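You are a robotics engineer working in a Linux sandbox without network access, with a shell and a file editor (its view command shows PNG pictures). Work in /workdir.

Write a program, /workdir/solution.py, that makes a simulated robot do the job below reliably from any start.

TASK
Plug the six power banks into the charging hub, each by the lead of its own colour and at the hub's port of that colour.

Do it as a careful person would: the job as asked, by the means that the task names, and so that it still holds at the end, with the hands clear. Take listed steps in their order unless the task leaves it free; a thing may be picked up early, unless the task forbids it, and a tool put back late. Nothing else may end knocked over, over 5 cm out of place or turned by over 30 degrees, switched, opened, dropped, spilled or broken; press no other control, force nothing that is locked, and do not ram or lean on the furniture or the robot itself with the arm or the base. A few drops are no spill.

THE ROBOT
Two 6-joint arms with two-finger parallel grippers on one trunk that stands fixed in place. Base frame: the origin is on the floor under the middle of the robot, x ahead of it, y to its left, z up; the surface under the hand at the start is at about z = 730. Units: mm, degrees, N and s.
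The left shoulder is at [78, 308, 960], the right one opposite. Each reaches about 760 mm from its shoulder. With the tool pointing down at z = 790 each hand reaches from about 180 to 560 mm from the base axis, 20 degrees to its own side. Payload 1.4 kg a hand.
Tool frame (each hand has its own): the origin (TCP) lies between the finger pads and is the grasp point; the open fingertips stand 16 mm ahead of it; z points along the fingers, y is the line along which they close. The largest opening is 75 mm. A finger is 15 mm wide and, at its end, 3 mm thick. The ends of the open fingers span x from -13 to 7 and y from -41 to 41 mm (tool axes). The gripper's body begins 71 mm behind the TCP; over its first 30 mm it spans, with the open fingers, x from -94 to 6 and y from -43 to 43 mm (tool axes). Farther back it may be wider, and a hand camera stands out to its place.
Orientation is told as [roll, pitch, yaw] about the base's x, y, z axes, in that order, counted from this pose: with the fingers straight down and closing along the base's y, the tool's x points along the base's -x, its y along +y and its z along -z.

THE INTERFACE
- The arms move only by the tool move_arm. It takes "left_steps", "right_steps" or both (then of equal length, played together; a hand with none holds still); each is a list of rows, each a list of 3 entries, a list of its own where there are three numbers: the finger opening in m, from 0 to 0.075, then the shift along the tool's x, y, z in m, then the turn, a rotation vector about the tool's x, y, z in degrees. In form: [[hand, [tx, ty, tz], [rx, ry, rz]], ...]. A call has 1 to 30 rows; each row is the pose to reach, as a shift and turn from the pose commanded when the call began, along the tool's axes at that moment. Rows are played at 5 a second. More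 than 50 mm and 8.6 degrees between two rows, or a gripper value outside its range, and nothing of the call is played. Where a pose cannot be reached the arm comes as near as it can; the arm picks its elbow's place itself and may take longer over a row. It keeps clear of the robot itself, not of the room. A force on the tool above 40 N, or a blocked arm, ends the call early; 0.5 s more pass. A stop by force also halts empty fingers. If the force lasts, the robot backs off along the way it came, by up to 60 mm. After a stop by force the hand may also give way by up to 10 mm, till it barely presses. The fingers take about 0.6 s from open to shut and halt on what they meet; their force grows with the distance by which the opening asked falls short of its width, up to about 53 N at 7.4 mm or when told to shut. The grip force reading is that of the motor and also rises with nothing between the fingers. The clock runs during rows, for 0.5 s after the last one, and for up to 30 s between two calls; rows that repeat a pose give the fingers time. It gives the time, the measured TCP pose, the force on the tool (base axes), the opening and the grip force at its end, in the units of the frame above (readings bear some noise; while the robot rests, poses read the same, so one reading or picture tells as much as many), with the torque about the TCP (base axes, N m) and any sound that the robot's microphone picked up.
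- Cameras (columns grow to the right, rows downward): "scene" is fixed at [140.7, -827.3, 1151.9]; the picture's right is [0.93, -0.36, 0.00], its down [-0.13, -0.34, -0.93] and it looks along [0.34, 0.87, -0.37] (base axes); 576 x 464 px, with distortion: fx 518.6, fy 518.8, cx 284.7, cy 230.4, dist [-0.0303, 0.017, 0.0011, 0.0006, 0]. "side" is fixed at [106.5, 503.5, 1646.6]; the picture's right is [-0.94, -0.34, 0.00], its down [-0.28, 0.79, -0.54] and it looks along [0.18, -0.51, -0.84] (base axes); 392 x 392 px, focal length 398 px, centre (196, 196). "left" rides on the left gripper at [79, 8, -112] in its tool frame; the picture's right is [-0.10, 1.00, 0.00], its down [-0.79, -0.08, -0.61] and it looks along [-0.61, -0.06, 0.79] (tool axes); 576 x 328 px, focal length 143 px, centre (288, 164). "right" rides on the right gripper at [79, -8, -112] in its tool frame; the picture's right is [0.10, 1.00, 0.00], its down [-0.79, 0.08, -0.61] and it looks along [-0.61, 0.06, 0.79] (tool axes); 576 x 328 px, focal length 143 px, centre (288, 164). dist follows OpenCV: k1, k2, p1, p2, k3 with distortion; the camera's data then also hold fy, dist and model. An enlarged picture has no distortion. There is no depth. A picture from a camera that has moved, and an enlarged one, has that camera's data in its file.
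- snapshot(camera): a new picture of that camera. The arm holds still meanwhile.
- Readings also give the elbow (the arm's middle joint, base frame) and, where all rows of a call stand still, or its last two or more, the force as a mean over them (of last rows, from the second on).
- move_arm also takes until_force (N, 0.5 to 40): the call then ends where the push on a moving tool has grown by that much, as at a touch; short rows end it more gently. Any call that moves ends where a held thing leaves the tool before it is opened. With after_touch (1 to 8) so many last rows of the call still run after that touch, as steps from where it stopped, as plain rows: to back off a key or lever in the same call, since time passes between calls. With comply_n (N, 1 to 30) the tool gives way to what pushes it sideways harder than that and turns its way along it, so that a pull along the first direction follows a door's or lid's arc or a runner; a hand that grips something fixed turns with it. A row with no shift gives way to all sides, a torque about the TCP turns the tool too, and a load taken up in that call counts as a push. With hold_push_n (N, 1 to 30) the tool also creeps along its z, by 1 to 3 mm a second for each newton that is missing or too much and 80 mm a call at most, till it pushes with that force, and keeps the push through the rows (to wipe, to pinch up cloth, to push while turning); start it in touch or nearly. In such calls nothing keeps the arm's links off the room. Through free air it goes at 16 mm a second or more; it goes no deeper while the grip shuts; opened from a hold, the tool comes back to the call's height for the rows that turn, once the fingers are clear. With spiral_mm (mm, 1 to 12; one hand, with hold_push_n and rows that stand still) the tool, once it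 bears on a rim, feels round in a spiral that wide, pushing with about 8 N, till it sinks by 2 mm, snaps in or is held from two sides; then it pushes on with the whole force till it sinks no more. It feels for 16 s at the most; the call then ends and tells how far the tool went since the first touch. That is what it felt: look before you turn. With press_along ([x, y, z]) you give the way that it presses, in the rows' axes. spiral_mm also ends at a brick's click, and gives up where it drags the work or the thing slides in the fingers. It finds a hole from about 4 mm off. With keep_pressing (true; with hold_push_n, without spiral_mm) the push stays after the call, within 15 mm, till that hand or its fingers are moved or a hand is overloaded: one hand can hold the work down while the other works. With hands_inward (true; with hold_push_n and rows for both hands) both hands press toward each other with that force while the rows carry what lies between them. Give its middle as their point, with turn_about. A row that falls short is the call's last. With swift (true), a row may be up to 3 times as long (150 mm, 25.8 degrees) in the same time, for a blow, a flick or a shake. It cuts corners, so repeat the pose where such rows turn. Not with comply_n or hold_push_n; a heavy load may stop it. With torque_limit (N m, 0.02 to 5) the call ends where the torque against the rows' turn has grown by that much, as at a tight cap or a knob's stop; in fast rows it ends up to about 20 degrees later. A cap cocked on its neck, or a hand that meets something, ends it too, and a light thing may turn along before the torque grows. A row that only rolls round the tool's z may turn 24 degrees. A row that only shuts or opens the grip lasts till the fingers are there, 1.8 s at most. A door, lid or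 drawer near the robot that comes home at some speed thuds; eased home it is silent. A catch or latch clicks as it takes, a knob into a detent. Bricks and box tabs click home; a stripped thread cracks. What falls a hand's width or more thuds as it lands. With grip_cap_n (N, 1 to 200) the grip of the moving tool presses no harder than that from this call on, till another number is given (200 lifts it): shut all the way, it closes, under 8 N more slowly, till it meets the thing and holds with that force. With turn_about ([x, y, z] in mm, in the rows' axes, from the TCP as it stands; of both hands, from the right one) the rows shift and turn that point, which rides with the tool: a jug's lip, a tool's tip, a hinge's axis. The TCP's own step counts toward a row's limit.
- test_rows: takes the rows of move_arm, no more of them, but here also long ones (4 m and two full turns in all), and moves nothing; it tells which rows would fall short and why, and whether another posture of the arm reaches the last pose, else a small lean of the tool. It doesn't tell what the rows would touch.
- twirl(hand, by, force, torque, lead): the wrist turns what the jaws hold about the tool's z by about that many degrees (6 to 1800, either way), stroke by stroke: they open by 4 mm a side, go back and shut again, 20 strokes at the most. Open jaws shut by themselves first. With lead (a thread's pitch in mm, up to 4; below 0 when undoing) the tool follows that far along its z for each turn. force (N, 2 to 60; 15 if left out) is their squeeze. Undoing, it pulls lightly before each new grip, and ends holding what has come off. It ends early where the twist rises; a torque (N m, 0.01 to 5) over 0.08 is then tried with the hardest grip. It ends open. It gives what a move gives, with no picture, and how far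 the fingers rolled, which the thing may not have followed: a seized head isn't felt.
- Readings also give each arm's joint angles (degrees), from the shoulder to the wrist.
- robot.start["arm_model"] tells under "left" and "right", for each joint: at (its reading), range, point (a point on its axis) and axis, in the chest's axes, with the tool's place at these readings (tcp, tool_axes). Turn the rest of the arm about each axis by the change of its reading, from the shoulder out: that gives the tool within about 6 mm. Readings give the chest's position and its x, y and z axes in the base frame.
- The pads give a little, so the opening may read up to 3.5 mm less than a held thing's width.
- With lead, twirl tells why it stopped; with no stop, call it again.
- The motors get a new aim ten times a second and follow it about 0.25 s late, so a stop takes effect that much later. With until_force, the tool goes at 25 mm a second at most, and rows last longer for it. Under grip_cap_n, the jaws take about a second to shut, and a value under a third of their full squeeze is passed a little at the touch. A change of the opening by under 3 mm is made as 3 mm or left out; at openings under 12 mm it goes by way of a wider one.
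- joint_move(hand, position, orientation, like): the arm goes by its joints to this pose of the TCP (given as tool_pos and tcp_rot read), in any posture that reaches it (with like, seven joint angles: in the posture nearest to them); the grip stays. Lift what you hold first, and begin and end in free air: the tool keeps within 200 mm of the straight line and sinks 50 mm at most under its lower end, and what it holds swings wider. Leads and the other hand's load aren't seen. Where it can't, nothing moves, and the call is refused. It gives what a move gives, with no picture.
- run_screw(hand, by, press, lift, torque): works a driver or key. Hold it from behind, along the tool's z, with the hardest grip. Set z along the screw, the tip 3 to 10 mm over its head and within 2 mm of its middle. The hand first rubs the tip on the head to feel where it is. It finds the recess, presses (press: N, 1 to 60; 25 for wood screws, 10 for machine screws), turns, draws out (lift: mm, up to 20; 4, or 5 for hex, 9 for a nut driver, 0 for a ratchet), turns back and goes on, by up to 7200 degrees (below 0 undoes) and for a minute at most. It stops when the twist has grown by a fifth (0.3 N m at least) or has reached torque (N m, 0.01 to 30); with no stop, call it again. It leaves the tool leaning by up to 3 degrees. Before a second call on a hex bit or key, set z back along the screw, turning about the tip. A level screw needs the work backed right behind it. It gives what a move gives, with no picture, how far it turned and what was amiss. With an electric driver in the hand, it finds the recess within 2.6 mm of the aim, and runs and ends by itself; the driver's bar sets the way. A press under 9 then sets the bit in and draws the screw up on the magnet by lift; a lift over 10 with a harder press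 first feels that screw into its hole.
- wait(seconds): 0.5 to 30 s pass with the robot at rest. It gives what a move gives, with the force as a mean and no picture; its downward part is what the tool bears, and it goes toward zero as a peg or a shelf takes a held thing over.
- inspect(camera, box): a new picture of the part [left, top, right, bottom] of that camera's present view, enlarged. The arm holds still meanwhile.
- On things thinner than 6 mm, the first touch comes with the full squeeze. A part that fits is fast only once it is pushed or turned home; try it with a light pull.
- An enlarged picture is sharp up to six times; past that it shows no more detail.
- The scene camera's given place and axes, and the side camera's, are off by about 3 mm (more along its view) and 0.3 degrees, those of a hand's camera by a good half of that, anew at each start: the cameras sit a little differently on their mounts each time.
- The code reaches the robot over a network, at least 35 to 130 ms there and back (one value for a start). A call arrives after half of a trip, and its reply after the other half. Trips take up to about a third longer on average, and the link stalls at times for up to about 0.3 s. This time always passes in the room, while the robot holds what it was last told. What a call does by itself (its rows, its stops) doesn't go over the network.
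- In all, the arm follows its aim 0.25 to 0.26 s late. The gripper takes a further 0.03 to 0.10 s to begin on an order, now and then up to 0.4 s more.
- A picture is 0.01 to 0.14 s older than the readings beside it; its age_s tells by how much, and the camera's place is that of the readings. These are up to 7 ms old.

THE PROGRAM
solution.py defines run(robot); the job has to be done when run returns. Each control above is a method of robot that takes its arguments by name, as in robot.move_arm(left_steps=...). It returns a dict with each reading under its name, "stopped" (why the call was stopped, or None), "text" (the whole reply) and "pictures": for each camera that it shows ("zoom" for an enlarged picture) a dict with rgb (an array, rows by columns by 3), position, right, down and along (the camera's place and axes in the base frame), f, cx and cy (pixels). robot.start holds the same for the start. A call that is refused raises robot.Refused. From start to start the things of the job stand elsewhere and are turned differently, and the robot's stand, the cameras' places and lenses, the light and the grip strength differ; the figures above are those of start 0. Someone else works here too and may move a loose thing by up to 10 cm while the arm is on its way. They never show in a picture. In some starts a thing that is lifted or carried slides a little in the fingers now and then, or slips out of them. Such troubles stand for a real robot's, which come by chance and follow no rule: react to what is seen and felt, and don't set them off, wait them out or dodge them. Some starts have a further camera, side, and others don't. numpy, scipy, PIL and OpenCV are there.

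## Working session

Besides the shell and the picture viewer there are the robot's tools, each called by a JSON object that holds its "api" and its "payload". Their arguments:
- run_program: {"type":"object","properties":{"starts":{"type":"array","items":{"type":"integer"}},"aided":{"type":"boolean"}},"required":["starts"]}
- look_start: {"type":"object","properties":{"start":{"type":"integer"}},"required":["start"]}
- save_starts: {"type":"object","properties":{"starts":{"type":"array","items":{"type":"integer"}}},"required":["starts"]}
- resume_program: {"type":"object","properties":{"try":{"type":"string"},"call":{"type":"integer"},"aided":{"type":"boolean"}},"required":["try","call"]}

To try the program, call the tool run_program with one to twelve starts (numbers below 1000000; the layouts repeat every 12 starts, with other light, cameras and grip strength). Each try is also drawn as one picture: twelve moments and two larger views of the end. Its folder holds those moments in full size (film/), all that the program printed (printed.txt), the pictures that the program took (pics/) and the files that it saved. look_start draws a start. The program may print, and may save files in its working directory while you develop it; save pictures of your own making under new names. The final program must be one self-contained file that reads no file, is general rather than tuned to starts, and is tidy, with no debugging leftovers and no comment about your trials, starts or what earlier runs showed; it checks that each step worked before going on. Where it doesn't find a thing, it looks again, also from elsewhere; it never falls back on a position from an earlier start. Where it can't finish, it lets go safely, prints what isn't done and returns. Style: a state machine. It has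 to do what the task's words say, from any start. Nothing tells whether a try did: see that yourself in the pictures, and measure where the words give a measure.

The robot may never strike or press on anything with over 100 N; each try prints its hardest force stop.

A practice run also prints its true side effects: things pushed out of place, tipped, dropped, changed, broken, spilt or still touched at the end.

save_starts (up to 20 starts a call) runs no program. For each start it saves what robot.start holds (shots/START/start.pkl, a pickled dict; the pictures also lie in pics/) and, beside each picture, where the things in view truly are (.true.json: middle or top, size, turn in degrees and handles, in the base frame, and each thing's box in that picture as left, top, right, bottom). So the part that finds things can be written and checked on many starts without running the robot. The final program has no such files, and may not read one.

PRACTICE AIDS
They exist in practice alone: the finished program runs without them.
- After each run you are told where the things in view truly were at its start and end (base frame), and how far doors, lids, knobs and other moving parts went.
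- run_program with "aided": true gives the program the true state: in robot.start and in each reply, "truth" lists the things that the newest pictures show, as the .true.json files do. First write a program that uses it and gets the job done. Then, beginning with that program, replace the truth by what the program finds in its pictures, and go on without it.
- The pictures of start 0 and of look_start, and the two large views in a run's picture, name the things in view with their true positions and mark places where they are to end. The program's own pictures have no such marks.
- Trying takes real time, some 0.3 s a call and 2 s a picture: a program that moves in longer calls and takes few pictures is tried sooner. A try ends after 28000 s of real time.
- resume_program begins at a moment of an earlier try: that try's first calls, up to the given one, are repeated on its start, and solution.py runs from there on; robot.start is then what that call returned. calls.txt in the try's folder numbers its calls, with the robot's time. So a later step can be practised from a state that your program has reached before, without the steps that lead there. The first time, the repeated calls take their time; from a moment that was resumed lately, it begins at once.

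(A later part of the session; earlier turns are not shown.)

```bash
cd /workdir; wc -l src/*
```

```text
   110 src/a_geom.py
   210 src/b_vision.py
    73 src/c_things.py
   180 src/d_arm.py
    87 src/e_survey.py
   191 src/f_plugs.py
   197 src/g_grasp.py
   870 src/h_job.py
  1918 total
```

```bash
cd /workdir; sed -n 1,140p runs/041_start26/out.txt | cut -c1-220
```

```text
> scan  @20 21s
choose pbyrog gL(-101,-247,-5):0.1 gS(-102,-287,-5):-0.0 bL(-91,29,27):1.1p59 bS(-107,73,17):0.6y36p59 rL(-71,196,19):0.0 rS(-56,155,17):-0.0 pL(-142,-155,-28):0.0 pS(-123,-115,-25):-0.0 yL(-27,51,-2):3.1b31 yS(-27,8,-3)
> study purple large plug @36 41s
  study [-143.0 -154.5 4.4] [2.6 0.5 -29.9] 1.25 #17
  grasp right firm tilt 30 play 14 sweep 0 cost 0.0 first 0.0 snag 0 shove 0 
  lying 0.86 [-1.6 0.1 3.1] 7.5 [0.8 1.1 -29.2] corner [3.1 4.0 46.4] #19
  err [0.2 0.2 2.0]
  lying 0.86 [1.4 -2.1 -1.4] 6.1 [0.6 0.3 -29.2] corner [-2.4 1.5 1.8] #20
  gap 14.8 [-2.6 1.4 1.7]
> offer  @50 57s
  held 0.70 [0.1 1.2 0.4] [1.8 -1.8 0.9] gap 14.7 seat [2.5 1.2 -1.2 1.7 -2.5 0.9] #22
  sighted True #23
  tip [1.7 -0.0 0.1] #25 
  go [0.6 -0.0 0.7]
   ! 103.5 None snap
  tip [7.8 0.5 0.5] #26 
  F 22
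  tip [7.9 0.4 0.6] #27 
  F 22
> scan  @67 113s
choose p pS(-114,-118,-76):-0.0
> study purple small plug @69 114s
  study [-114.5 -118.1 4.0] [-0.1 0.1 -78.5] 1.18 #30
  grasp left firm tilt 30 play 14 sweep 0 cost -0.0 first -0.0 snag 0 shove 0 drop [-116.0 -98.0] -64
  lying 0.70 [-0.0 -0.7 1.5] 5.5 [-0.8 -0.9 -78.4] corner [-3.6 2.7 55.0] #34
  err [2.2 1.9 4.2]
  lying 0.75 [0.3 -0.2 -0.3] 5.2 [-0.8 -0.2 -78.4] corner [0.5 -0.2 -2.0] #35
  gap 11.3 [0.8 -0.8 -2.1]
> scan  @92 147s
choose p pS(-112,-98,-79):-0.0
> study purple small plug @95 153s
  study [-112.2 -97.9 4.0] [0.1 -0.3 -83.1] 1.23 #38
  grasp left firm tilt 30 play 14 sweep 0 cost -0.0 first -0.0 snag 0 shove 0 drop [-140.0 -112.0] -70
  lying 0.70 [0.1 1.6 3.5] 7.5 [-0.5 1.4 -82.2] corner [2.4 0.8 54.5] #42
  err [-3.1 -3.1 -3.7]
  err [2.5 1.7 3.0]
  lying 0.75 [-0.9 -2.3 -1.6] 5.9 [-0.6 0.5 -82.2] corner [-3.5 -0.5 -3.0] #43
  lying 0.78 [-0.0 -0.0 0.2] 6.0 [-0.6 0.3 -82.0] corner [0.3 1.0 -2.0] #44
  gap 11.2 [0.5 0.8 -2.0]
> scan  @121 189s
choose p pS(-134,-114,-86):-0.0
> study purple small plug @124 194s
  study [-134.0 -113.6 4.0] [0.1 -0.1 -89.4] 1.26 #47
  grasp left firm tilt 30 play 14 sweep 0 cost -0.0 first -0.0 snag 0 shove 0 drop [-128.0 -98.0] -69
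  lying 0.81 [0.4 -0.2 2.9] 6.9 [-0.0 -0.8 -89.5] corner [0.1 1.7 56.2] #51
  err [0.4 -0.5 -0.1]
  lying 0.72 [1.5 -0.2 -0.8] 6.1 [-0.3 -0.3 -88.9] corner [-2.6 -3.4 -2.4] #52
  gap 11.3 [-1.5 -5.9 -2.7]
> scan  @147 226s
choose p pS(-121,-100,-82):-0.0
> study purple small plug @150 232s
  study [-121.9 -100.7 4.0] [0.1 -0.0 -84.9] 1.19 #55
  grasp left firm tilt 30 play 14 sweep 0 cost -0.0 first -0.0 snag 0 shove 0 drop [-116.0 -98.0] -64
  lying 0.77 [0.3 -0.4 1.7] 5.7 [-0.4 -0.8 -85.8] corner [-5.4 2.0 54.3] #59
  err [-1.8 -2.2 -1.8]
  lying 0.72 [1.4 -0.1 -0.2] 5.5 [-0.5 -0.5 -85.5] corner [2.6 -1.3 -1.5] #60
  gap 11.2 [3.5 -1.1 -1.2]
> scan  @173 263s
choose p pS(-115,-97,-81):-0.0
> study purple small plug @176 269s
  study [-115.1 -96.7 4.0] [0.1 -0.3 -84.2] 1.27 #63
  grasp left firm tilt 30 play 14 sweep 0 cost -0.0 first -0.0 snag 0 shove 0 drop [-116.0 -98.0] -64
  lying 0.72 [-0.1 2.2 3.9] 7.9 [0.0 1.5 -84.0] corner [3.3 1.2 55.3] #67
  err [-1.7 -1.2 -4.6]
  lying 0.73 [0.4 -2.2 -2.1] 5.7 [-1.0 0.2 -83.8] corner [-2.3 -0.5 0.5] #68
  gap 11.2 [-2.2 -0.5 0.5]
> scan  @199 300s
choose p pS(-112,-100,-81):-0.0
> study purple small plug @202 306s
  study [-111.4 -100.3 4.0] [-0.3 -0.3 -80.7] 1.20 #71
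  grasp left firm tilt 30 play 14 sweep 0 cost -0.0 first -0.0 snag 0 shove 0 drop [-140.0 -112.0] -70
  lying 0.77 [0.2 -0.2 1.5] 5.5 [-0.4 -0.4 -80.0] corner [-1.2 2.6 55.4] #75
  err [0.6 -0.3 0.8]
  lying 0.78 [0.4 0.1 -0.3] 5.2 [-0.5 -0.2 -80.1] corner [-0.7 -0.9 -2.4] #76
  gap 11.2 [-0.3 -1.0 -2.2]
> scan  @225 338s
choose p pS(-135,-113,-86):-0.0
> study purple small plug @228 344s
  study [-134.6 -113.2 4.0] [0.2 -0.3 -88.1] 1.26 #79
  grasp left firm tilt 30 play 14 sweep 0 cost -0.0 first -0.0 snag 0 shove 0 drop [-128.0 -98.0] -69
  lying 0.74 [0.5 -1.4 1.8] 5.8 [-0.5 -1.3 -88.0] corner [-2.7 1.9 58.2] #83
  err [1.3 1.7 -0.3]
  lying 0.72 [0.5 -1.0 -0.3] 5.5 [-0.5 -1.2 -87.6] corner [0.4 0.1 -1.2] #84
  gap 11.2 [-0.0 -3.9 -1.7]
> scan  @251 377s
choose p pS(-125,-98,-86):-0.0
> study purple small plug @254 382s
  study [-124.6 -98.2 4.0] [0.4 -0.2 -87.7] 1.24 #87
  grasp left firm tilt 30 play 14 sweep 0 cost -0.0 first -0.0 snag 0 shove 0 drop [-116.0 -84.0] -68
  lying 0.81 [0.3 -0.4 1.9] 5.9 [0.2 -0.5 -88.7] corner [-1.1 3.4 53.1] #91
  err [-2.1 -2.4 1.8]
  err [-2.0 -0.9 -2.3]
  lying 0.72 [0.8 0.0 -0.0] 5.9 [0.1 -0.4 -88.5] corner [1.8 -0.9 -1.3] #92
  gap 11.1 [1.7 -0.8 -1.5]
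> scan  @278 416s
choose p pS(-111,-83,-81):-0.0
> study purple small plug @281 421s
  study [-111.0 -82.9 4.1] [-1.3 -0.0 -84.8] 1.19 #95
  grasp left firm tilt 30 play 14 sweep 0 cost -0.0 first -0.0 snag 0 shove 0 drop [-140.0 -112.0] -70
  lying 0.72 [0.4 -0.7 1.6] 5.6 [-1.3 1.1 -84.0] corner [0.9 -1.1 55.3] #99
  err [-0.6 -1.2 -1.1]
  lying 0.73 [1.0 0.6 -0.5] 5.1 [-1.3 1.3 -83.9] corner [1.6 -0.0 3.5] #100
  lying 0.75 [0.5 -0.2 0.3] 5.4 [-1.2 1.3 -83.8] corner [0.1 1.0 -1.1] #101
  gap 11.2 [-0.9 0.4 -2.6]
> scan  @306 455s
choose p pS(-135,-110,-87):-0.0
> study purple small plug @309 461s
  study [-135.3 -110.4 4.0] [0.8 -0.3 -88.5] 1.18 #104
  grasp left firm tilt 30 play 14 sweep 0 cost -0.0 first -0.0 snag 0 shove 0 drop [-140.0 -112.0] -70
  lying 0.74 [0.5 -1.0 2.0] 5.9 [0.2 -0.9 -87.5] corner [-3.6 1.6 56.5] #108
  err [0.2 0.6 -3.5]
  lying 0.76 [-0.3 -1.6 -0.7] 5.3 [0.1 -1.0 -87.2] corner [0.9 0.5 0.2] #109
  gap 11.2 [1.5 0.7 -0.0]
> scan  @332 492s
choose p pS(-136,-111,-84):-0.0
> study purple small plug @335 498s
  study [-136.7 -111.4 4.0] [-0.1 -0.3 -87.8] 1.30 #112
  grasp left firm tilt 30 play 14 sweep 0 cost -0.0 first -0.0 snag 0 shove 0 drop [-140.0 -112.0] -70
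  lying 0.74 [0.4 0.1 3.5] 7.4 [-0.7 0.2 -87.9] corner [-0.0 1.2 54.6] #116
  err [-1.9 -0.8 -1.1]
  lying 0.72 [0.5 -0.3 -0.6] 6.9 [-0.7 0.3 -87.9] corner [-0.2 -0.6 -1.4] #117
  gap 11.2 [0.6 -0.2 -1.6]
> scan  @358 529s
choose p pS(-137,-113,-87):-0.0
> study purple small plug @361 535s
  study [-137.3 -112.7 4.0] [0.8 -0.0 -87.6] 1.20 #120
  grasp left firm tilt 30 play 14 sweep 0 cost -0.0 first -0.0 snag 0 shove 0 drop [-128.0 -98.0] -69
  lying 0.79 [0.4 1.0 4.4] 8.4 [-0.4 1.3 -87.9] corner [3.4 0.6 53.6] #124
  err [-2.6 -3.2 -2.6]
  err [2.6 1.8 4.9]
  lying 0.70 [0.8 -1.1 -1.4] 7.0 [-1.3 0.4 -87.7] corner [-3.4 -2.6 -3.1] #125
  lying 0.74 [-0.4 -10.2 -5.3] 1.7 [-1.7 -5.3 -87.2] corner [-11.5 -1.3 2.9] #126
  lying 0.86 [-1.3 5.5 2.9] 4.6 [-1.0 -1.8 -86.9] corner [9.2 2.7 -1.1] #127
  lying 0.81 [2.3 2.7 0.4] 5.0 [-1.1 -1.3 -86.7] corner [9.7 -0.7 -1.1] #128
  lying 0.75 [0.7 0.7 0.0] 5.1 [-1.0 -0.9 -86.5] corner [4.2 -1.8 -1.4] #129
  gap 11.3 [3.9 -5.7 -1.6]
> scan  @393 580s
choose p pS(-126,-93,-86):-0.0
> study purple small plug @396 586s
  study [-126.2 -93.1 4.0] [0.2 -0.3 -89.1] 1.19 #132
```

```bash
cd /workdir; python e20.py 041_start28; python e20.py 041_start30; python e20.py 036_start14; cat e20.py
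```

```text
== 41_start28

brypgo
@36 bL trace HOIST L src(-32,112) at(-221,28) to(-310,20) c2.0 h206 y55>14#17 p3.2
@54 bS (-92,94,13) t1.25#21 R firm ly2x0.89#24 g11.3 go1 !snap F21>6.3
@87 bL (-98,26,58) t1.31#34 R firm ly2x0.86#37 g14.8 go3 F22>0.1 go1 !snap F22>8.4
rypog
@151 rS (-138,100,3) t1.53#60 L firm ly2x0.83#63 g11.3 go2 !snap F21>6.6
@184 rL (-120,141,-67) t1.45#73 L firm ly2x0.88#76 g14.8 go1 !snap F22>8.6
ypog
@228 yS trace HOIST L src(-68,-56) at(-274,24) to(-310,-60) c2.4 h222 y9>29#91 p2.3
@249 yL (-87,29,20) t1.36#95 awk8.0
@252 yL trace HOIST R src(-87,29) at(-300,-29) to(-290,60) c3.6 h206 y-42>-59#97 p3.2
@289 yL (-142,-85,-58) t1.52#101 R firm ly2x0.87#104 g14.8 go1 !snap F22>8.6
@319 yS (-137,-141,-49) t1.57#113 L firm sn16 ly2x0.80#116 g11.3 go3 !snap F21>7.0
pgo
@369 pS (-93,-139,32) t1.16#133 awk4.0
@373 pS trace HOIST R src(-93,-139) at(-285,-255) to(-290,-280) c1.4 h222 y15>29#135 p3.1
@395 pL (-93,-209,25) t1.16#139 R firm ly2x0.88#142 g15.0 go1 !snap F22>7.8 F22>7.7
@427 pS (-96,-153,-47) t1.40#152 R firm ly2x0.81#155 g11.2 go4 !snap F21>6.9
og
@480 oL (-130,221,-24) t1.46#173 L firm co1.0 ly2x0.88#176 g14.7 go2 !snap F22>9.1
@514 oS (-109,242,61) t1.34#186 L firm drop ly2x0.84#191 g11.3
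@538 oS (-146,195,73) t1.30#194 R firm ly2x0.89#197 g11.2 go3 F21>0.2 go2 !snap F21>7.2
@590 gL (-135,-254,14) t1.27#215 R firm co1.0 ly2x0.92#218 g14.8 go8 F22>0.4 go1 !snap F22>8.1 F22>7.9
@650 gS (-118,-244,-67) t1.39#241 R firm drop ly2x0.89#246 g11.3
@674 gS (-160,-197,-79) t1.39#249 L firm ly2x0.84#252 g11.3 go1 !snap F21>6.1
review rS1.5 gS-0.5 yS0.3 gL-0.2 bL-0.4 rL0.1 pL0.3 yL-0.4 oL0.1 bS0.8 oS1.0 pS-3.7 ly2x0.84#252 g11.2 F21>-2.6
review rS2.3 gS-0.5 yS0.0 gL-0.2 bL-0.4 rL0.1 pL0.3 yL-0.2 oL0.1 bS1.0 oS1.3 pS-3.5 ly2x0.84#252 g11.3 F21>-2.7
review rS2.3 gS-1.2 yS0.3 gL-0.2 bL-1.0 rL0.1 pL0.3 yL-0.2 oL0.1 bS0.8 oS1.0 pS-4.2 ly2x0.84#252 g11.3 F21>-4.5
review rS1.8 gS-0.2 yS0.3 gL0.1 bL- rL0.1 pL0.3 yL-0.4 oL0.1 bS0.8 oS1.0 pS-4.0 ly2x0.84#252 g11.3 F21>-3.3
review rS2.1 gS0.5 yS0.3 gL0.1 bL- rL0.1 pL0.3 yL-0.4 oL-0.2 bS0.8 oS1.0 pS-3.7 ly2x0.84#252 g11.3 F21>8.1
review pS-1.0 oS1.3 bS1.0 oL-0.4 yL-0.4 pL0.3 rL-0.2 bL-0.2 gL0.1 yS-6.2 gS-5.5 rS2.1
> finish  @1103 1484s
real 2322s cpu 162s calls 1105 sim 1488
== 41_start30

rbypgo
@34 rS (-151,50,2) t1.29#17 L firm ly3x0.89#21 g11.4 go6 F21>1.0 go1 F21>0.6 go1 !snap F21>7.0
@104 rL (-136,114,-78) t1.51#47 L firm ly2x0.88#50 g14.9 go2 !snap F22>7.9 F22>7.8
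bypgo
@150 bS trace HOIST L src(-38,79) at(-258,47) to(-310,-60) c2.4 h222 y0>29#67 p3.0
@169 bS (-108,49,24) t1.23#71 R firm sn7 ly2x0.89#74 g11.4 go2 !snap F21>7.3
@204 bL (-104,9,68) t1.28#84 L firm ly2x0.84#87 g14.9 go1 !snap F22>8.8
ypgo
@246 yL trace L src(-117,-25) at(-165,-23) by(-40,0) c-3.3#102 p3.2
@262 yS trace HOIST R src(-116,-69) at(-309,-102) to(-310,-240) c6.4 h182 y118>59#106 p3.0
@282 yL (-179,-36,68) t1.57#110 R firm ly2x0.91#113 g14.7 go4s !snap F22>8.5
@318 yS (-82,-92,-6) t1.46#125 hook8
@321 yS trace L src(-82,-92) at(-192,-73) by(-41,154) c-1.3#127 p3.2
@338 yS (-126,-12,-34) t1.48#131 L firm co1.8 sn18 ly2x0.85#134 g11.4 go3 !snap F21>7.4
pgo
@385 pS (-124,-110,26) t1.56#151 R firm sn22 ly2x0.86#154 g11.2 go1 !snap F21>6.7
@417 pL lost#163 T:it is not where it was seen 
@426 pL (-94,-148,71) t0.95#167 awk8.2
@429 pL trace R src(-94,-148) at(-114,-200) by(-10,-39) c-3.2#169 p3.0
@445 pL (-101,-180,74) t1.24#173 R firm co1.0 ly2x0.79#176 g14.7 go3 !snap F22>8.8
og
@492 oL (-136,236,25) t1.49#193 L firm ly2x0.86#196 g14.7 go5 !snap F22>9.0
@530 oS (-146,234,82) t1.49#209 L firm drop ly2x0.89#214 g11.4
@554 oS (-211,124,81) t1.53#217 R firm ly2x0.89#220 g11.2 go2 F21>4.0 !snap F21>7.0
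@591 gL (-80,-252,4) t1.24#232 awk7.1
@594 gL trace HOIST R src(-80,-252) at(-300,-296) to(-310,-140) c2.6 h222 y11>-29#234 p2.9
@612 gL (-94,-233,-30) t1.39#238 awk6.0
@615 gL trace HOIST R src(-94,-233) at(-303,-143) to(-310,-140) c2.0 h222 y-29>-29#240 p3.2
@642 gL trace HOIST R src(-109,-195) at(-311,-134) to(-310,-140) c1.6 h222 y-14>-29#247 p3.4
@661 gL (-85,-171,-18) t1.33#251 L firm co4.0 ly2x0.91#254 g14.7 go1 !snap F22>8.2
@693 gS (-121,-250,-66) t1.54#263 L firm ly2x0.83#266 g11.4 go2 !snap F21>7.2
review rS0.5 gS-0.2 yS-2.0 gL0.1 bL0.1 rL0.1 pL0.1 yL0.1 oL-0.4 bS-0.5 oS-0.7 pS0.3 ly2x0.83#266 g11.4 F21>6.4
review rS1.0 gS0.0 yS0.0 gL0.3 bL-0.2 rL0.3 pL0.3 yL0.1 oL-0.4 bS0.3 oS0.8 pS1.5
> finish  @813 1266s
real 2168s cpu 169s calls 815 sim 1270
== 36_start14

pbyrog
@36 pL (-143,-154,-29) t1.30#17 R firm ly2x0.91#20 g14.8 go3 !snap F22>8.6
@71 pS (-115,-118,-78) t1.29#31 R firm ly2x0.86#34 g11.2 go2 F21>0.5 go3 !snap F21>6.3
byrog
@136 bS trace HOIST L src(-108,74) at(-302,-36) to(-310,60) c2.0 h222 y32>0#58 p3.2
@156 bS trace HOIST L src(-119,50) at(-296,-6) to(-310,-60) c4.3 h262 y108>29#62 p2.6
@175 bS (-75,39,31) t1.29#66 R firm ly2x0.75#69 g11.2 go3 !snap F21>7.5
@210 bL (-103,-32,50) t1.32#80 R firm ly2x0.88#83 g14.7 go1 !snap F22>8.2
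ryog
@254 rL (-72,197,19) t1.53#98 L firm ly2x0.91#101 g15.0 go1 !snap F22>9.8
@285 rS (-55,153,48) t1.58#110 L firm ly2x0.92#113 g11.2 go1 !snap F21>7.2
yog
@329 yL (-97,9,-8) t1.06#128 awk11.6
@332 yL trace HOIST L src(-97,9) at(-318,20) to(-310,-40) c4.1 h246 y44>59#130 p3.2
@372 yL (-166,153,67) t1.33#134 R firm sw20 co4.5 sh10 ly4x0.88#139 g14.7 go1 !snap F22>8.5
@409 yS (-154,98,75) t1.51#148 R firm co1.0 sn6 ly5x0.72#154 g11.4 go1 !snap F21>6.6
og
@460 oL (-160,210,-3) t1.53#169 R firm ly2x0.91#172 g14.8 go1 !snap F22>8.6
@494 oS (-150,227,83) t1.57#181 R firm ly3x0.83#185 g11.3 go1 F21>0.7 go4 !snap F21>7.5
@547 gL (-98,-244,-7) t1.38#203 R firm co1.7 sn8 ly2x0.86#206 g14.8 go1 !snap F22>9.9
@578 gS (-106,-257,-66) t1.52#215 R firm drop ly2x0.89#220 g11.2
@602 gS (-150,-77,-68) t1.52#223 L firm ly2x0.81#226 g11.3 go2 !snap F21>7.2
review gL0.3 gS0.8 bL-0.2 bS1.3 rL0.1 rS2.1 pL0.1 pS2.3 yL-1.0 yS-1.0 oL-0.4 oS1.3
> finish  @679 880s
real 1372s cpu 65s calls 681 sim 882
# compact story of a run: one line for each study
import sys,glob,re
for d in sorted(glob.glob('/workdir/runs/%s*'%sys.argv[1])):
    print('==',d[-10:]); line=''; n=0
    for l in open(d+'/out.txt').read().split('\n'):
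        w=l.split()
        if not w: continue
        pic=(re.findall(r'#\d+',l) or [''])[-1]
        if l.startswith('> study'): line+='\n%s %s%s'%(w[-2],w[2][0],w[3][0].upper()); n=0
        elif l.startswith('  study'): m=re.findall(r'-?[\d.]+',l); line+=' (%.0f,%.0f,%.0f) t%s%s'%(float(m[0]),float(m[1]),float(m[5]),m[6],pic)
        elif l.startswith('> trace'): line+='\n%s %s%s trace'%(w[-2],w[2][0],w[3][0].upper())
        elif l.startswith('  hooked'): line+=' hook'+w[1]
        elif l.startswith('   SHORT'): line+=' SHORT'
        elif l.startswith('  awk'): line+=' awk'+w[1]
        elif l.startswith('  tug'): m=re.findall(r'-?[\d.]+',l); line+=' %s src(%.0f,%.0f) at(%.0f,%.0f) by(%.0f,%.0f) c%.1f'%(w[1][0].upper(),*map(float,m[:7]))+pic
        elif l.startswith('  hoist'): m=re.findall(r'-?[\d.]+',l); line+=' HOIST %s src(%.0f,%.0f) at(%.0f,%.0f) to(%.0f,%.0f) c%.1f h%s y%s>%s'%(w[1][0].upper(),*map(float,m[:7]),m[10],m[11],m[12])+pic
        elif l.startswith('  pinch'): line+=' p'+w[1]
        elif l.startswith('choose') and len(w[1])>1: line+='\n'+w[1]
        elif l.startswith('  lost'): line+=' lost'+pic
        elif l.startswith('  grasp'):
            m=re.search(r'array\(\[(-?[\d.]+).*float64\((-?[\d.]+)',l)
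            line+=' '+w[1][0].upper()+(' firm' if not m else ' at%.0f/%.0f'%(float(m[1]),float(m[2])))+''.join(' %s%s'%(k[:2],w[w.index(k)+1]) for k in('sweep','cost','snag','shove') if float(w[w.index(k)+1])>.9)+(' drop' if 'drop' in l else '')
        elif l.startswith('  lying'): n+=1; last='ly%dx%s%s'%(n,w[1],pic)
        elif l.startswith('  gap'): line+=' '+last+' g'+w[1]; n=0
        elif l.startswith('  tip'): n+=1; tip=l[l.index('[')+1:].split()[0]
        elif l.startswith('> offer'): n=0
        elif l.startswith('  go'): line+=' go%d%s'%(n,'s' if 'stuck' in l else ''); n=0
        elif l.startswith('  F '): line+=' F%s>%s'%(w[1],tip); n=0
        elif l.startswith('  BAD'): line+=' BAD'
        elif l.startswith('   !'): line+=' !'+('blk' if 'blocked' in l else 'force' if 'force' in l else 'left' if 'left the' in l else '')+(w[-1] if w[-1]!='None' else '')
        elif l.startswith('TROUBLE'): line+=(' '+last if 'where it' in l and n else '')+' T:'+l[8:40]; n=0
        elif l.startswith('review'): line+='\nreview '+' '.join(k+('%.1f'%sorted(map(float,v.split()))[len(v.split())//2] if v.split() else '-') for k,v in re.findall(r'(\w\w)\[(.*?)\]',l))
        elif l.startswith(('real','MAX','Trace','> finish')): line+='\n'+l
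    print(line)
```

```bash
cd /workdir; sed -n 1,450p src/h_job.py
```

```text
# ---------------------------------------------------------------- the job

CARRY_HEIGHT = 60.0
NARROW = 2.0
MOST_SETBACKS = 14  # after so many with one plug, it is left as it is
PATIENCE = 60  # after so many in all, the job is
AWKWARD = 5.0  # the cost of a grasp above which the plug is first tugged into the open
EMPTY = -99.0  # the depth that stands for a port with nothing in it


class End:
    """One end of a lead, with the port that it belongs in.

    plug is how it lies, if that is known, and place is where it last did. side is where it lay of the other end.
    tilts holds the arms that reach its port, each with the tilt of the fingers that it needs.
    views are the latest ones of its port from above, and out is how far they show its bank drawn out of the rack.
    """

    def __init__(self, colour, shape, port):
        self.colour, self.shape, self.port = colour, shape, np.array([0, port, PORT_HEIGHT])
        self.name = f'{COLOURS[colour]} {shape.name} plug'
        self.staged = pose((CARRY_HEIGHT - PORT_HEIGHT) * UP) @ self.at_port(-45)
        self.plug = self.place = self.partner = None
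        self.line, self.under, self.tilts, self.hook, self.side = [], {}, {}, 0, 1
        self.views, self.out = [], 0.0
        self.seated = self.pushed = False
        self.setbacks = self.moves = self.misgrips = self.repeats = 0

    def at_port(self, depth):
        """The plug's pose in line with its port, with its tip that far in."""
        return pose(self.port + [depth, 0, 0] - self.shape.tip)

    def port_grasp(self, depth, tilt):
        return Grasp(Plug(self.colour, self.shape, self.at_port(depth)), play=11, tilt=tilt)

    def at_ease(self, places):
        """The yaws that the plug takes at these places while the other end is in its port: away from the lead's bend."""
        apart = places[..., :2] - self.partner.port[:2] + [30, 0]
        sideways = np.arccos(np.minimum(norm(apart, axis=-1) / 400, 1)) * np.sign(apart[..., 1])
        return wrap(yaw_of(apart) - np.degrees(sideways))

    def swung(self, T):
        """How the plug that lies at T will lie once the other end is in its port."""
        if abs(T[1, 3] - self.partner.port[1]) < 70:
            return pose([45, 0, 0]) @ T
        return pose(T[:3, 3], euler(yaw=np.clip(self.at_ease(T[:3, 3]), -80, 80)))

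    def easy_side(self):
        """The side of the other end's port to which the plug can go without being twisted by its cable."""
        if abs(angles(self.plug.T)[2]) < 100:
            return np.sign(self.place[1] - self.partner.port[1])
        turned = turning(self.line)
        return self.side if abs(turned) < 45 else np.sign(turned * (180 - abs(turned)))

    def covered(self):
        """Whether this is a loose lead with another one on it."""
        return not self.partner.seated and bool(self.under or self.partner.under) and self.moves + self.partner.moves < 4

    def outward(self, place):
        """How far a place lies to the side of the middle of this lead's two ports. At the ports it is 1."""
        a, b = self.port[1], self.partner.port[1]
        return abs(2 * place[1] - a - b) / abs(a - b)

    def hampers(self, other):
        """How much it hampers the other plug if this lead goes first: by its bow, on its way, or by lying beneath."""
        if other.place is None:
            return 0
        bow = np.interp(self.outward(other.place), [0, 0.3, 0.9, 1.2], [210, 160, 95, 0])
        harm = np.clip((other.place[0] + bow) / 50 + 0.5, 0, 1) * (0.5 if self.outward(other.port) > 1 else 0.2)
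        if not self.seated and self.place is not None:
            harm += 0.1 * ((self.place[1] - other.place[1]) * (self.port[1] - other.place[1]) < 0)
            harm += np.interp(self.under[other.colour], [0, 45, 56], [0.6, 1, 2]) if other.colour in self.under else 0
        return harm

    def follow(self, plan, ends):
        """Follows the cable from the plug, and finds the last step at which each other lead lies on it.

        hook is the last of these where it would wrap round that lead and drag it along on the way to its port.
        """
        self.line = plan.follow(self.colour, flat(self.plug.T)) if self.plug else []
        covers = plan.covers(self.colour, self.line[:64])
        self.under = {colour: step for step, colour in covers.items()}
        around = {end.colour for end in ends if end.seated and end.outward(self.port) < 1}
        self.hook = max((step for step, colour in covers.items() if colour not in around and 4 < step < 45
                         and norm(self.line[step] - self.port) > 200 and self.moves < 3), default=0)

    def depth_in(self, view):
        """How far the plug is in its port, by where a view from above shows the back of its body; None if it doesn't."""
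        length, width, height = self.shape.half
        u, v, places = cells(self.at_port(self.shape.seated - self.out) @ pose([-length, 0, 0.8 - height]),
                             (-11, 10), (-width - 4, width + 4), 0.25)
        kinds = view.kinds_at(places, [])
        own = kinds == self.colour
        wide = own.sum(1) * 0.25 > width + 3.3
        if wide.sum() < 10:
            return EMPTY if (kinds[(u > 0) & (abs(v) < width)] == BARE).mean() > 0.8 else None
        back = wide.argmax()
        middle = np.median(v[back:back + 16][own[back:back + 16]])
        return self.shape.seated + u[back, 0] - 1.2 if back and abs(middle) < 3 else None

    def depths(self):
        return [depth for view in self.views if (depth := self.depth_in(view)) is not None]

    def votes(self):
        """How many more of its views show the plug home than show it short of that."""
        return sum(1 if depth > self.shape.seated - 1.8 - 0.7 * self.repeats else -1 for depth in self.depths())


class Job:
    """The state machine. Each state is a method that does one step, checks it and returns the next state."""

    def __init__(self, robot):
        self.robot = robot
        self.arms = [Arm(robot, side) for side in ('left', 'right')]
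        self.station = Station(self.arms)
        self.ends = []
        self.arm = self.end = self.plan = self.grasp = self.tug = self.drop = None
        self.held = self.lead = self.seat_view = self.marks = None
        self.setbacks = self.tries = 0
        self.reviewed, self.regripped = True, False

    def run(self):
        state = self.survey
        state = self.__dict__.pop('resumed', state)  #D
        while state and self.setbacks < PATIENCE + 3:
            checkpoint(self, state)  #D
            try:
                state = state()
            except (Trouble, self.robot.Refused, IndexError, ValueError) as trouble:
                print(f'{self.end.name if self.end else state.__name__}: {trouble}')
                dbg('TROUBLE', trouble, '' if isinstance(trouble, Trouble) else traceback.format_exc())  #D
                self.setbacks += 1
                if self.end:
                    self.end.setbacks += 1
                state = self.recover
        self.report()

    def report(self):
        missing = [end.name for end in self.ends if not end.seated]
        if not self.ends:
            print('Not done: the hub and the banks were not found, so nothing is plugged in.')
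        elif missing:
            print('Not done. Not in their ports:', ', '.join(missing))
        else:
            print('All six banks are plugged into the hub.')

    # ---- helpers

    def park(self, arm):
        arm.opening = OPEN
        arm.move(inv(arm.station) @ tool([330, arm.sign * 400, 930], 10), pace=45, rest=0)

    def use(self, arm):
        """Makes this the working arm, with the other one out of its way."""
        for other in self.arms:
            if other is not arm and self.arm is not arm:
                self.park(other)
        self.arm = arm
        return arm

    def nearer_arm(self, y):
        """The arm on whose side that place lies. Near the middle, the working arm will do."""
        side = carry(self.arms[0].station, [0, y, 0])[1]
        return self.arm if self.arm and self.arm.sign * side > -100 else self.arms[int(side < 0)]

    def open_ends(self):
        return [end for end in self.ends if not end.seated and end.setbacks + end.moves / 2 < MOST_SETBACKS]

    def next_ends(self):
        """The open ends of the lead that has been begun, or else all of them."""
        ends = self.open_ends()
        return ([end for end in ends if self.end in (end, end.partner)]
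                or [end for end in ends if end.partner.seated and end.setbacks < 4] or ends)

    def solids(self):
        return FURNITURE + [carry(end.at_port(end.shape.seated), end.shape.bounds) for end in self.ends if end.seated]

    def chart(self, view):
        self.plan = Plan(view, self.solids(), [end.colour for end in self.ends if end.seated], self.plan)
        return self.plan

    def look_down(self, place, tilt=None):
        """Goes to a standpoint over the table, and gives the plan with what shows from there."""
        tilt = np.interp(place[0], [-220, -120, -60, -40], [-15, -3, -3, 12]) if tilt is None else tilt
        arm = self.use(self.nearer_arm(place[1]))
        arm.offsets, arm.opening = arm.usual_offsets, OPEN
        arm.move(arm.within_reach(tool(place, tilt)), pace=45)
        view = arm.look(carry(arm.where(), [0, 0, place[2]]) * [1, 1, 0] - [5, 0, 0], 2)
        arm.register(view, self.station.parts())
        return self.chart(view)

    def assign(self, plan, ends):
        """Gives each of these ends the surest plug of its kind so far. Of two at one place, only the surer counts."""
        for colour in {end.colour for end in ends}:
            for plug, end in product(plan.plugs(colour), ends):
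                if (end.colour, end.shape) == (colour, plug.shape) and (not end.plug or plug.trust > end.plug.trust):
                    end.plug, end.place = plug, plug.T[:3, 3]
        for end in ends:
            twin = end.partner in ends and end.partner.plug
            if end.plug and twin and norm(end.place - end.partner.place) < 10 and end.plug.trust <= twin.trust:
                end.plug = None

    def can_take(self, arm, grasp, T=None, spare=0):
        return (all(arm.reserve(grasp.tool_pose(height, grasp.sweep, T)) >= spare for height in (0, CARRY_HEIGHT))
                and arm.room(grasp.tool_pose(0, grasp.sweep, T), grasp.opening, self.solids()) > 3)

    def can_serve(self, end, T, spare=0):
        """Whether an arm that reaches that end's port could take its plug at the pose T."""
        plug = Plug(end.colour, end.shape, T)
        return any(self.can_take(arm, Grasp(plug, tilt=tilt), spare=spare) for arm, tilt in end.tilts.items())

    def shifts(self, first, poses):
        """How many of a lead's plugs, lying at these poses, would have to be shifted if that end went first."""
        second = first.partner
        return 2 - self.can_serve(first, poses[first]) - self.can_serve(second, second.swung(poses[second]))

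    def hidden_course(self):
        """The course of the lead whose plug doesn't show, starting from the tip at which that plug must be."""
        colour, other = self.end.colour, self.end.partner
        line = self.plan.follow(colour, flat(other.plug.T)) if other.plug and not other.seated else []
        line = line if len(line) > 70 else self.plan.course(colour)
        if len(line) < 20:
            raise Trouble('its lead does not show')
        tips = line[[0, -1]]
        if other.seated or other.plug:
            likely = norm(tips - (other.port if other.seated else other.place), axis=1)
        else:
            likely = astray(tips) + self.plan.at(tips, self.plan.crowding(colour))
        return line if likely[0] > likely[1] else line[::-1]

    def berths(self, hoist):
        """That hoist, to places that leave the lead's plugs in the open and easy to serve."""
        end, crowding = self.end, self.plan.crowding(self.end.colour)
        costs = {}
        for x, y, yaw in product(range(-330, -229, 20), range(-280, 281, 20), range(-60, 61, 15)):
            places = carry(pose([x, y, 0], euler(yaw=yaw)), np.r_[hoist.plugs - [20, 0, 0], hoist.plugs + [5, 0, 0]])
            costs[x, y, yaw] = (self.plan.at(places, crowding).sum() / 2 + astray(places).max() / 6 + abs(yaw) / 30
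                                + abs(y - hoist.spot[1, 3]) / 150)
        for x, y, yaw in sorted(costs, key=costs.get)[:80]:
            berth = pose([x, y, 0], euler(yaw=yaw))
            poses = {each: berth @ pose(at + each.shape.half * UP) for each, at in zip((end, end.partner), hoist.plugs)}
            cost = hoist.cost + costs[x, y, yaw] + 1.5 * min(self.shifts(first, poses) for first in poses)
            for turned in EITHER_WAY:
                yield Hoist(hoist.spot @ turned, hoist.bend, hoist.plugs, hoist.covered, cost, berth)

    def ways_to_free(self):
        """The ways to get the plug into the open, best first. A loose lead is hoisted if it can be, else tugged."""
        end, chance = self.end, np.random.default_rng(self.setbacks)

        def rank(way):
            return way.cost + min(end.setbacks, 3) * chance.random()

        def reached(hoist):
            return any(arm.reserve(hoist.tool_pose(70, hoist.spot @ turned)) >= 0
                       for arm, turned in product(self.arms, EITHER_WAY))

        if not end.partner.seated and end.moves < 6:
            lifts = [hoist for hoist in hoists(self.plan, end.colour, end.line) if hoist.cost < 8 and reached(hoist)]
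            for hoist in sorted(lifts, key=rank)[:5]:
                yield from sorted(self.berths(hoist), key=rank)
        yield from sorted((tug for tug in tugs(self.plan, end)[:600] if tug.cost < 8 or not end.hook), key=rank)

    def can_follow(self, arm, tug):
        path = [tug.tool_pose(70), tug.tool_pose(0)] + tug.path(arm)
        return (all(arm.reserve(T) >= 0 and arm.room(T, tug.OPENING, self.solids()) > 3 for T in path[:2] + path[:1:-1])
                and self.use(arm).can_go(*path))

    def free_place(self, askew=False):
        """A level pose for the plug on a clear part of the table, where a serving arm can take it again.

        A plug lies flat only while its cable is at ease. So a loose lead is drawn along behind it, and the end of a
        plugged one stays on its side of the other end, unless it is askew: then it goes back to where it first lay.
        """
        end, grasp, arm = self.end, self.grasp, self.arm
        x, y = np.mgrid[-236:-64:12, -280:281:14].reshape(2, -1)
        places, start, anchor, bend = np.stack([x, y], 1), grasp.plug.T[:2, 3], end.partner.port[:2], end.line[:55][-1, :2]
        if end.partner.seated:
            side, easy = end.side if askew else end.easy_side(), end.at_ease(places)
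            strain = np.clip(6 - (y - anchor[1]) * side / 12, 0, 10)
            strain += np.maximum(norm(places - anchor, axis=1) - 330, 0) / 20
        else:
            easy = yaw_of(places - bend)
            strain = np.maximum(norm(start - bend) - 15 - norm(places - bend, axis=1), 0) / 15
            if end.partner.plug:
                strain += np.maximum(35 - KDTree(np.linspace(end.partner.place[:2], bend)).query(places)[0], 0) / 6
        crowding, ahead = self.plan.crowding(end.colour), heading(easy)[:, :2]
        costs = (self.plan.at(places, crowding) + self.plan.at(places + 20 * ahead, crowding) / 2 + strain
                 + norm(places - start, axis=1) / 120 + end.moves / 2 * np.random.default_rng(end.moves).random(len(x)))
        for i in sorted(np.flatnonzero(arm.spans(places)), key=costs.item)[:200]:
            settled = pose([*places[i], end.shape.half[2]], euler(yaw=easy[i]))
            for off in (0, -20, 20, -40, 40) if self.can_serve(end, settled, spare=4) else ():
                place = settled @ pose(axes=euler(yaw=off))
                halfway = between(grasp.tool_pose(CARRY_HEIGHT), grasp.tool_pose(CARRY_HEIGHT, T=place), 0.5)
                if self.can_take(arm, grasp, place) and arm.reserve(halfway) >= 0:
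                    return place
        return None

    def any_place(self, askew=False):
        """A free place for the plug, or else the one that it came from."""
        place, plug = self.free_place(askew), self.grasp.plug
        return pose(plug.shape.half * UP) @ flat(plug.T) if place is None else place

    def travel(self, goal):
        """Carries the plug to a tool pose, in an arch that keeps its lead off the others."""
        start = self.arm.where()
        rise = pose(np.clip(norm(goal[:2, 3] - start[:2, 3]) / 2 - 20, 0, 90) * UP)
        self.arm.move(*[self.arm.within_reach(rise @ between(start, goal, share)) for share in (0.25, 0.85)], goal, pace=25)
        self.check_grip()

    def holding(self):
        return self.arm.opening == 0 and self.arm.gap > 6

    def holding_flat(self):
        """Whether the fingers are shut on the plug's two sides, and on nothing else."""
        return -2.5 < self.arm.gap - self.grasp.width < 0.3

    def check_grip(self):
        if not self.holding():
            raise Trouble('it is no longer in the fingers')

    def measure_lying(self, steady):
        """Measures the plug under the fingers, and gives where they are from their spot.

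        It is tried as it was last seen, then as raised or rolled by a cable, then as shifted.
        """
        plug = self.grasp.plug
        expected, view = plug.T, self.arm.look(plug.T[:3, 3], 5)
        ray = plug.plan.view.T[:3, 3] - expected[:3, 3]
        raised = np.outer((0, 6, 12), ray / ray[2] @ expected[:3, :3])
        guesses = [([(0, 0, 0), (4, 0, 0), (-4, 0, 0)], [0], [0], 0.25)] * steady + [
            ([(0, 0, 0), (0, 0, 3)], (0, 9)), (raised, (0, 10), (-40, 0, 40, 90)), (raised, [-24]),
            (product(range(-16, 17, 8), range(-12, 13, 6), [0]),)]
        share, best = 0, expected
        for guess in guesses:
            if share < 0.72:
                plug.T = expected
                share, best = max((share, best), (plug.search(view, *guess), plug.T), key=lambda found: found[0])
        plug.T = best
        error = carry(inv(self.grasp.frame()), self.arm.fingertips())
        dbg('  lying %.2f' % share, plug.T[:3, 3] - expected[:3, 3], plug.T[2, 3].round(1), angles(plug.T), 'corner', error, mark(view, plug))  #D
        if share < SHOWN or not -10 < plug.T[2, 3] < 30:
            raise Trouble('it is not where it was seen')
        return error

    def measure_held(self, shifts, pitches):
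        """Finds how the plug sits in the fingers, by the picture that was taken for this."""
        view, hand = self.seat_view
        plug = Plug(self.end.colour, self.end.shape, hand @ self.held, lying=False)
        share = plug.search(view, shifts, pitches)
        change = inv(hand @ self.held) @ plug.T  #D
        self.held = inv(hand) @ plug.T
        dbg('  held %.2f' % share, change[:3, 3], angles(change), 'gap', self.arm.gap, 'seat', self.seat(), mark(view, plug))  #D
        return share >= SHOWN

    def seat(self):  #D
        off = Grasp(Plug(self.end.colour, self.end.shape, pose()), tilt=self.grasp.tilt).tool_pose(0) @ self.held  #D
        return np.r_[off[:3, 3], angles(off)]  #D
  #D
    def sits_well(self):
        """Whether the plug sits square in the fingers, and far enough ahead of them to go home."""
        end = self.end
        off = Grasp(Plug(end.colour, end.shape, pose()), tilt=self.grasp.tilt).tool_pose(0) @ self.held
        finger = carry(end.at_port(end.shape.seated) @ inv(self.held), fingers(self.arm.gap)[0])
        return (self.holding_flat() and off[0, 3] < 8 and (abs(angles(off)) < [8, 17, 8]).all()
                and finger[finger[:, 2] < 50, 0].max() < 1)

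    def sight_port(self):
        """Looks at the port while nothing hides it, and settles the marks by which it is found once the plug does."""
        arm, end, station = self.arm, self.end, self.station
        others = set(station.bank_ports) - {end.colour}
        view = arm.look(end.port - [0, 0, 5], 3)
        self.marks = station.parts(without=others)
        shown = arm.register(view, self.marks, (3, 1.5, 0.7), least=14 if end.shape is SMALL else 45)
        for colour in others if end.shape is SMALL else ():
            if abs(station.bank_ports[colour] - end.port[1]) < 100 and (T := station.bank_place(view, colour)) is not None:
                self.marks += bank_parts(colour, T)
        dbg('  sighted', shown, '#%d' % view.n)  #D
        return shown

    def tip_offset(self):
        """Looks at the port, and gives where the held plug's tip is from its mouth."""
        arm = self.arm
        self.check_grip()
        view = arm.look(self.end.port - [0, 0, 5], 3)
        ok = arm.register(view, self.marks, (2, 1, 0.6), least=35)
        offset = carry(arm.where() @ self.held, self.end.shape.tip) - self.end.port
        dbg('  tip', offset, mark(view, Plug(self.end.colour, self.end.shape, arm.where() @ self.held)), '' if ok else 'UNREG')  #D
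        return offset

    def depth(self):
        """How far the held plug's tip is past the line of the ports."""
        return carry(self.arm.where() @ self.held, self.end.shape.tip)[0]

    def joints_at(self, depth):
        """The joint angles that put the held plug in line with its port, with its tip that far in."""
        return self.arm.joints(self.end.at_port(depth) @ inv(self.held))

    def touch(self, depths, force):
        """Draws the tip back, and brings it up to the port through these depths, in the end with a light force."""
        arm = self.arm
        sway = np.eye(6)[0] * np.sign(self.joints_at(-12) - self.joints_at(0)) * 0.7
        aims = [self.joints_at(depth) + self.lead + sway * np.clip(-depth / 4 - 2, 0, 1) for depth in depths]
        push = arm.lead_for([1, 0, 0], self.end.port)
        arm.play([arm.chain.forward(q) for q in aims + [aims[-1] + push * each for each in force]])

    def press(self, depth, force):
        """Aims the tip at that depth, and lets a force along the port rise and fall again.

        The force points a little down, which keeps a bank in its rack.
        """
        q, lead = self.joints_at(depth) + self.lead, self.arm.lead_for([force, 0, -0.13 * max(force, 0)], self.end.port)
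        shares = (0.15, 0.3, 0.45, 0.6, 0.7, 0.8, 0.9, 1, 1, 0.8, 0.6, 0.4, 0.2, 0.1, 0.1)
        self.arm.play([self.arm.chain.forward(q + lead * share) for share in shares], may_stall=True)

    # ---- states

    def survey(self):
        """Finds the hub, calibrates both arms by it, and finds the banks."""
        station = self.station
        for y, x in ((-20, 400), (-140, 400), (80, 400), (-80, 330), (40, 330), (-260, 380)):
            if station.hub_colours is None:
                arm = self.use(self.arms[1])
                arm.move(arm.within_reach(inv(arm.station) @ tool([x, y, 900], 30)))
                station.sight(arm, arm.look(carry(inv(arm.station), [x + 140, y, 750]), 1.6))
        if station.hub_colours is None:
            raise Trouble('the hub does not show')
        higher = 15 * self.setbacks
        for arm in self.arms[::-1]:
            self.use(arm)
            seen = 0
            for x, y, z, tilt, yaw in ((-70, 60, 120, 35, 0), (-90, 20, 90, 40, 15), (-90, 200, 130, 25, -20)):
                arm.move(arm.within_reach(tool([x, arm.sign * y, z + higher], tilt, arm.sign * yaw)))
                seen += station.sight(arm, arm.look([0, 0, 25], 2))
            if seen < 2:
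                raise Trouble(f'the hub does not show from the {arm.side}')
            for y in (200, 240):
                arm.move(arm.within_reach(tool([-90, arm.sign * y, 130 + higher], 30)))
                view = arm.look([0, arm.sign * 160, 30], 2)
                arm.register(view, hub_parts(station.hub_colours))
                station.sight_banks(view)
                if sum(arm.sign * port > 0 for port in station.bank_ports.values()) == 3:
                    break
        if len(station.bank_ports) < len(COLOURS):
            raise Trouble('not all banks show')
        for port, colour in zip(HUB_PORTS, station.hub_colours):
            pair = End(colour, LARGE, port), End(colour, SMALL, station.bank_ports[colour])
            pair[0].partner, pair[1].partner = pair[::-1]
            self.ends += pair
```

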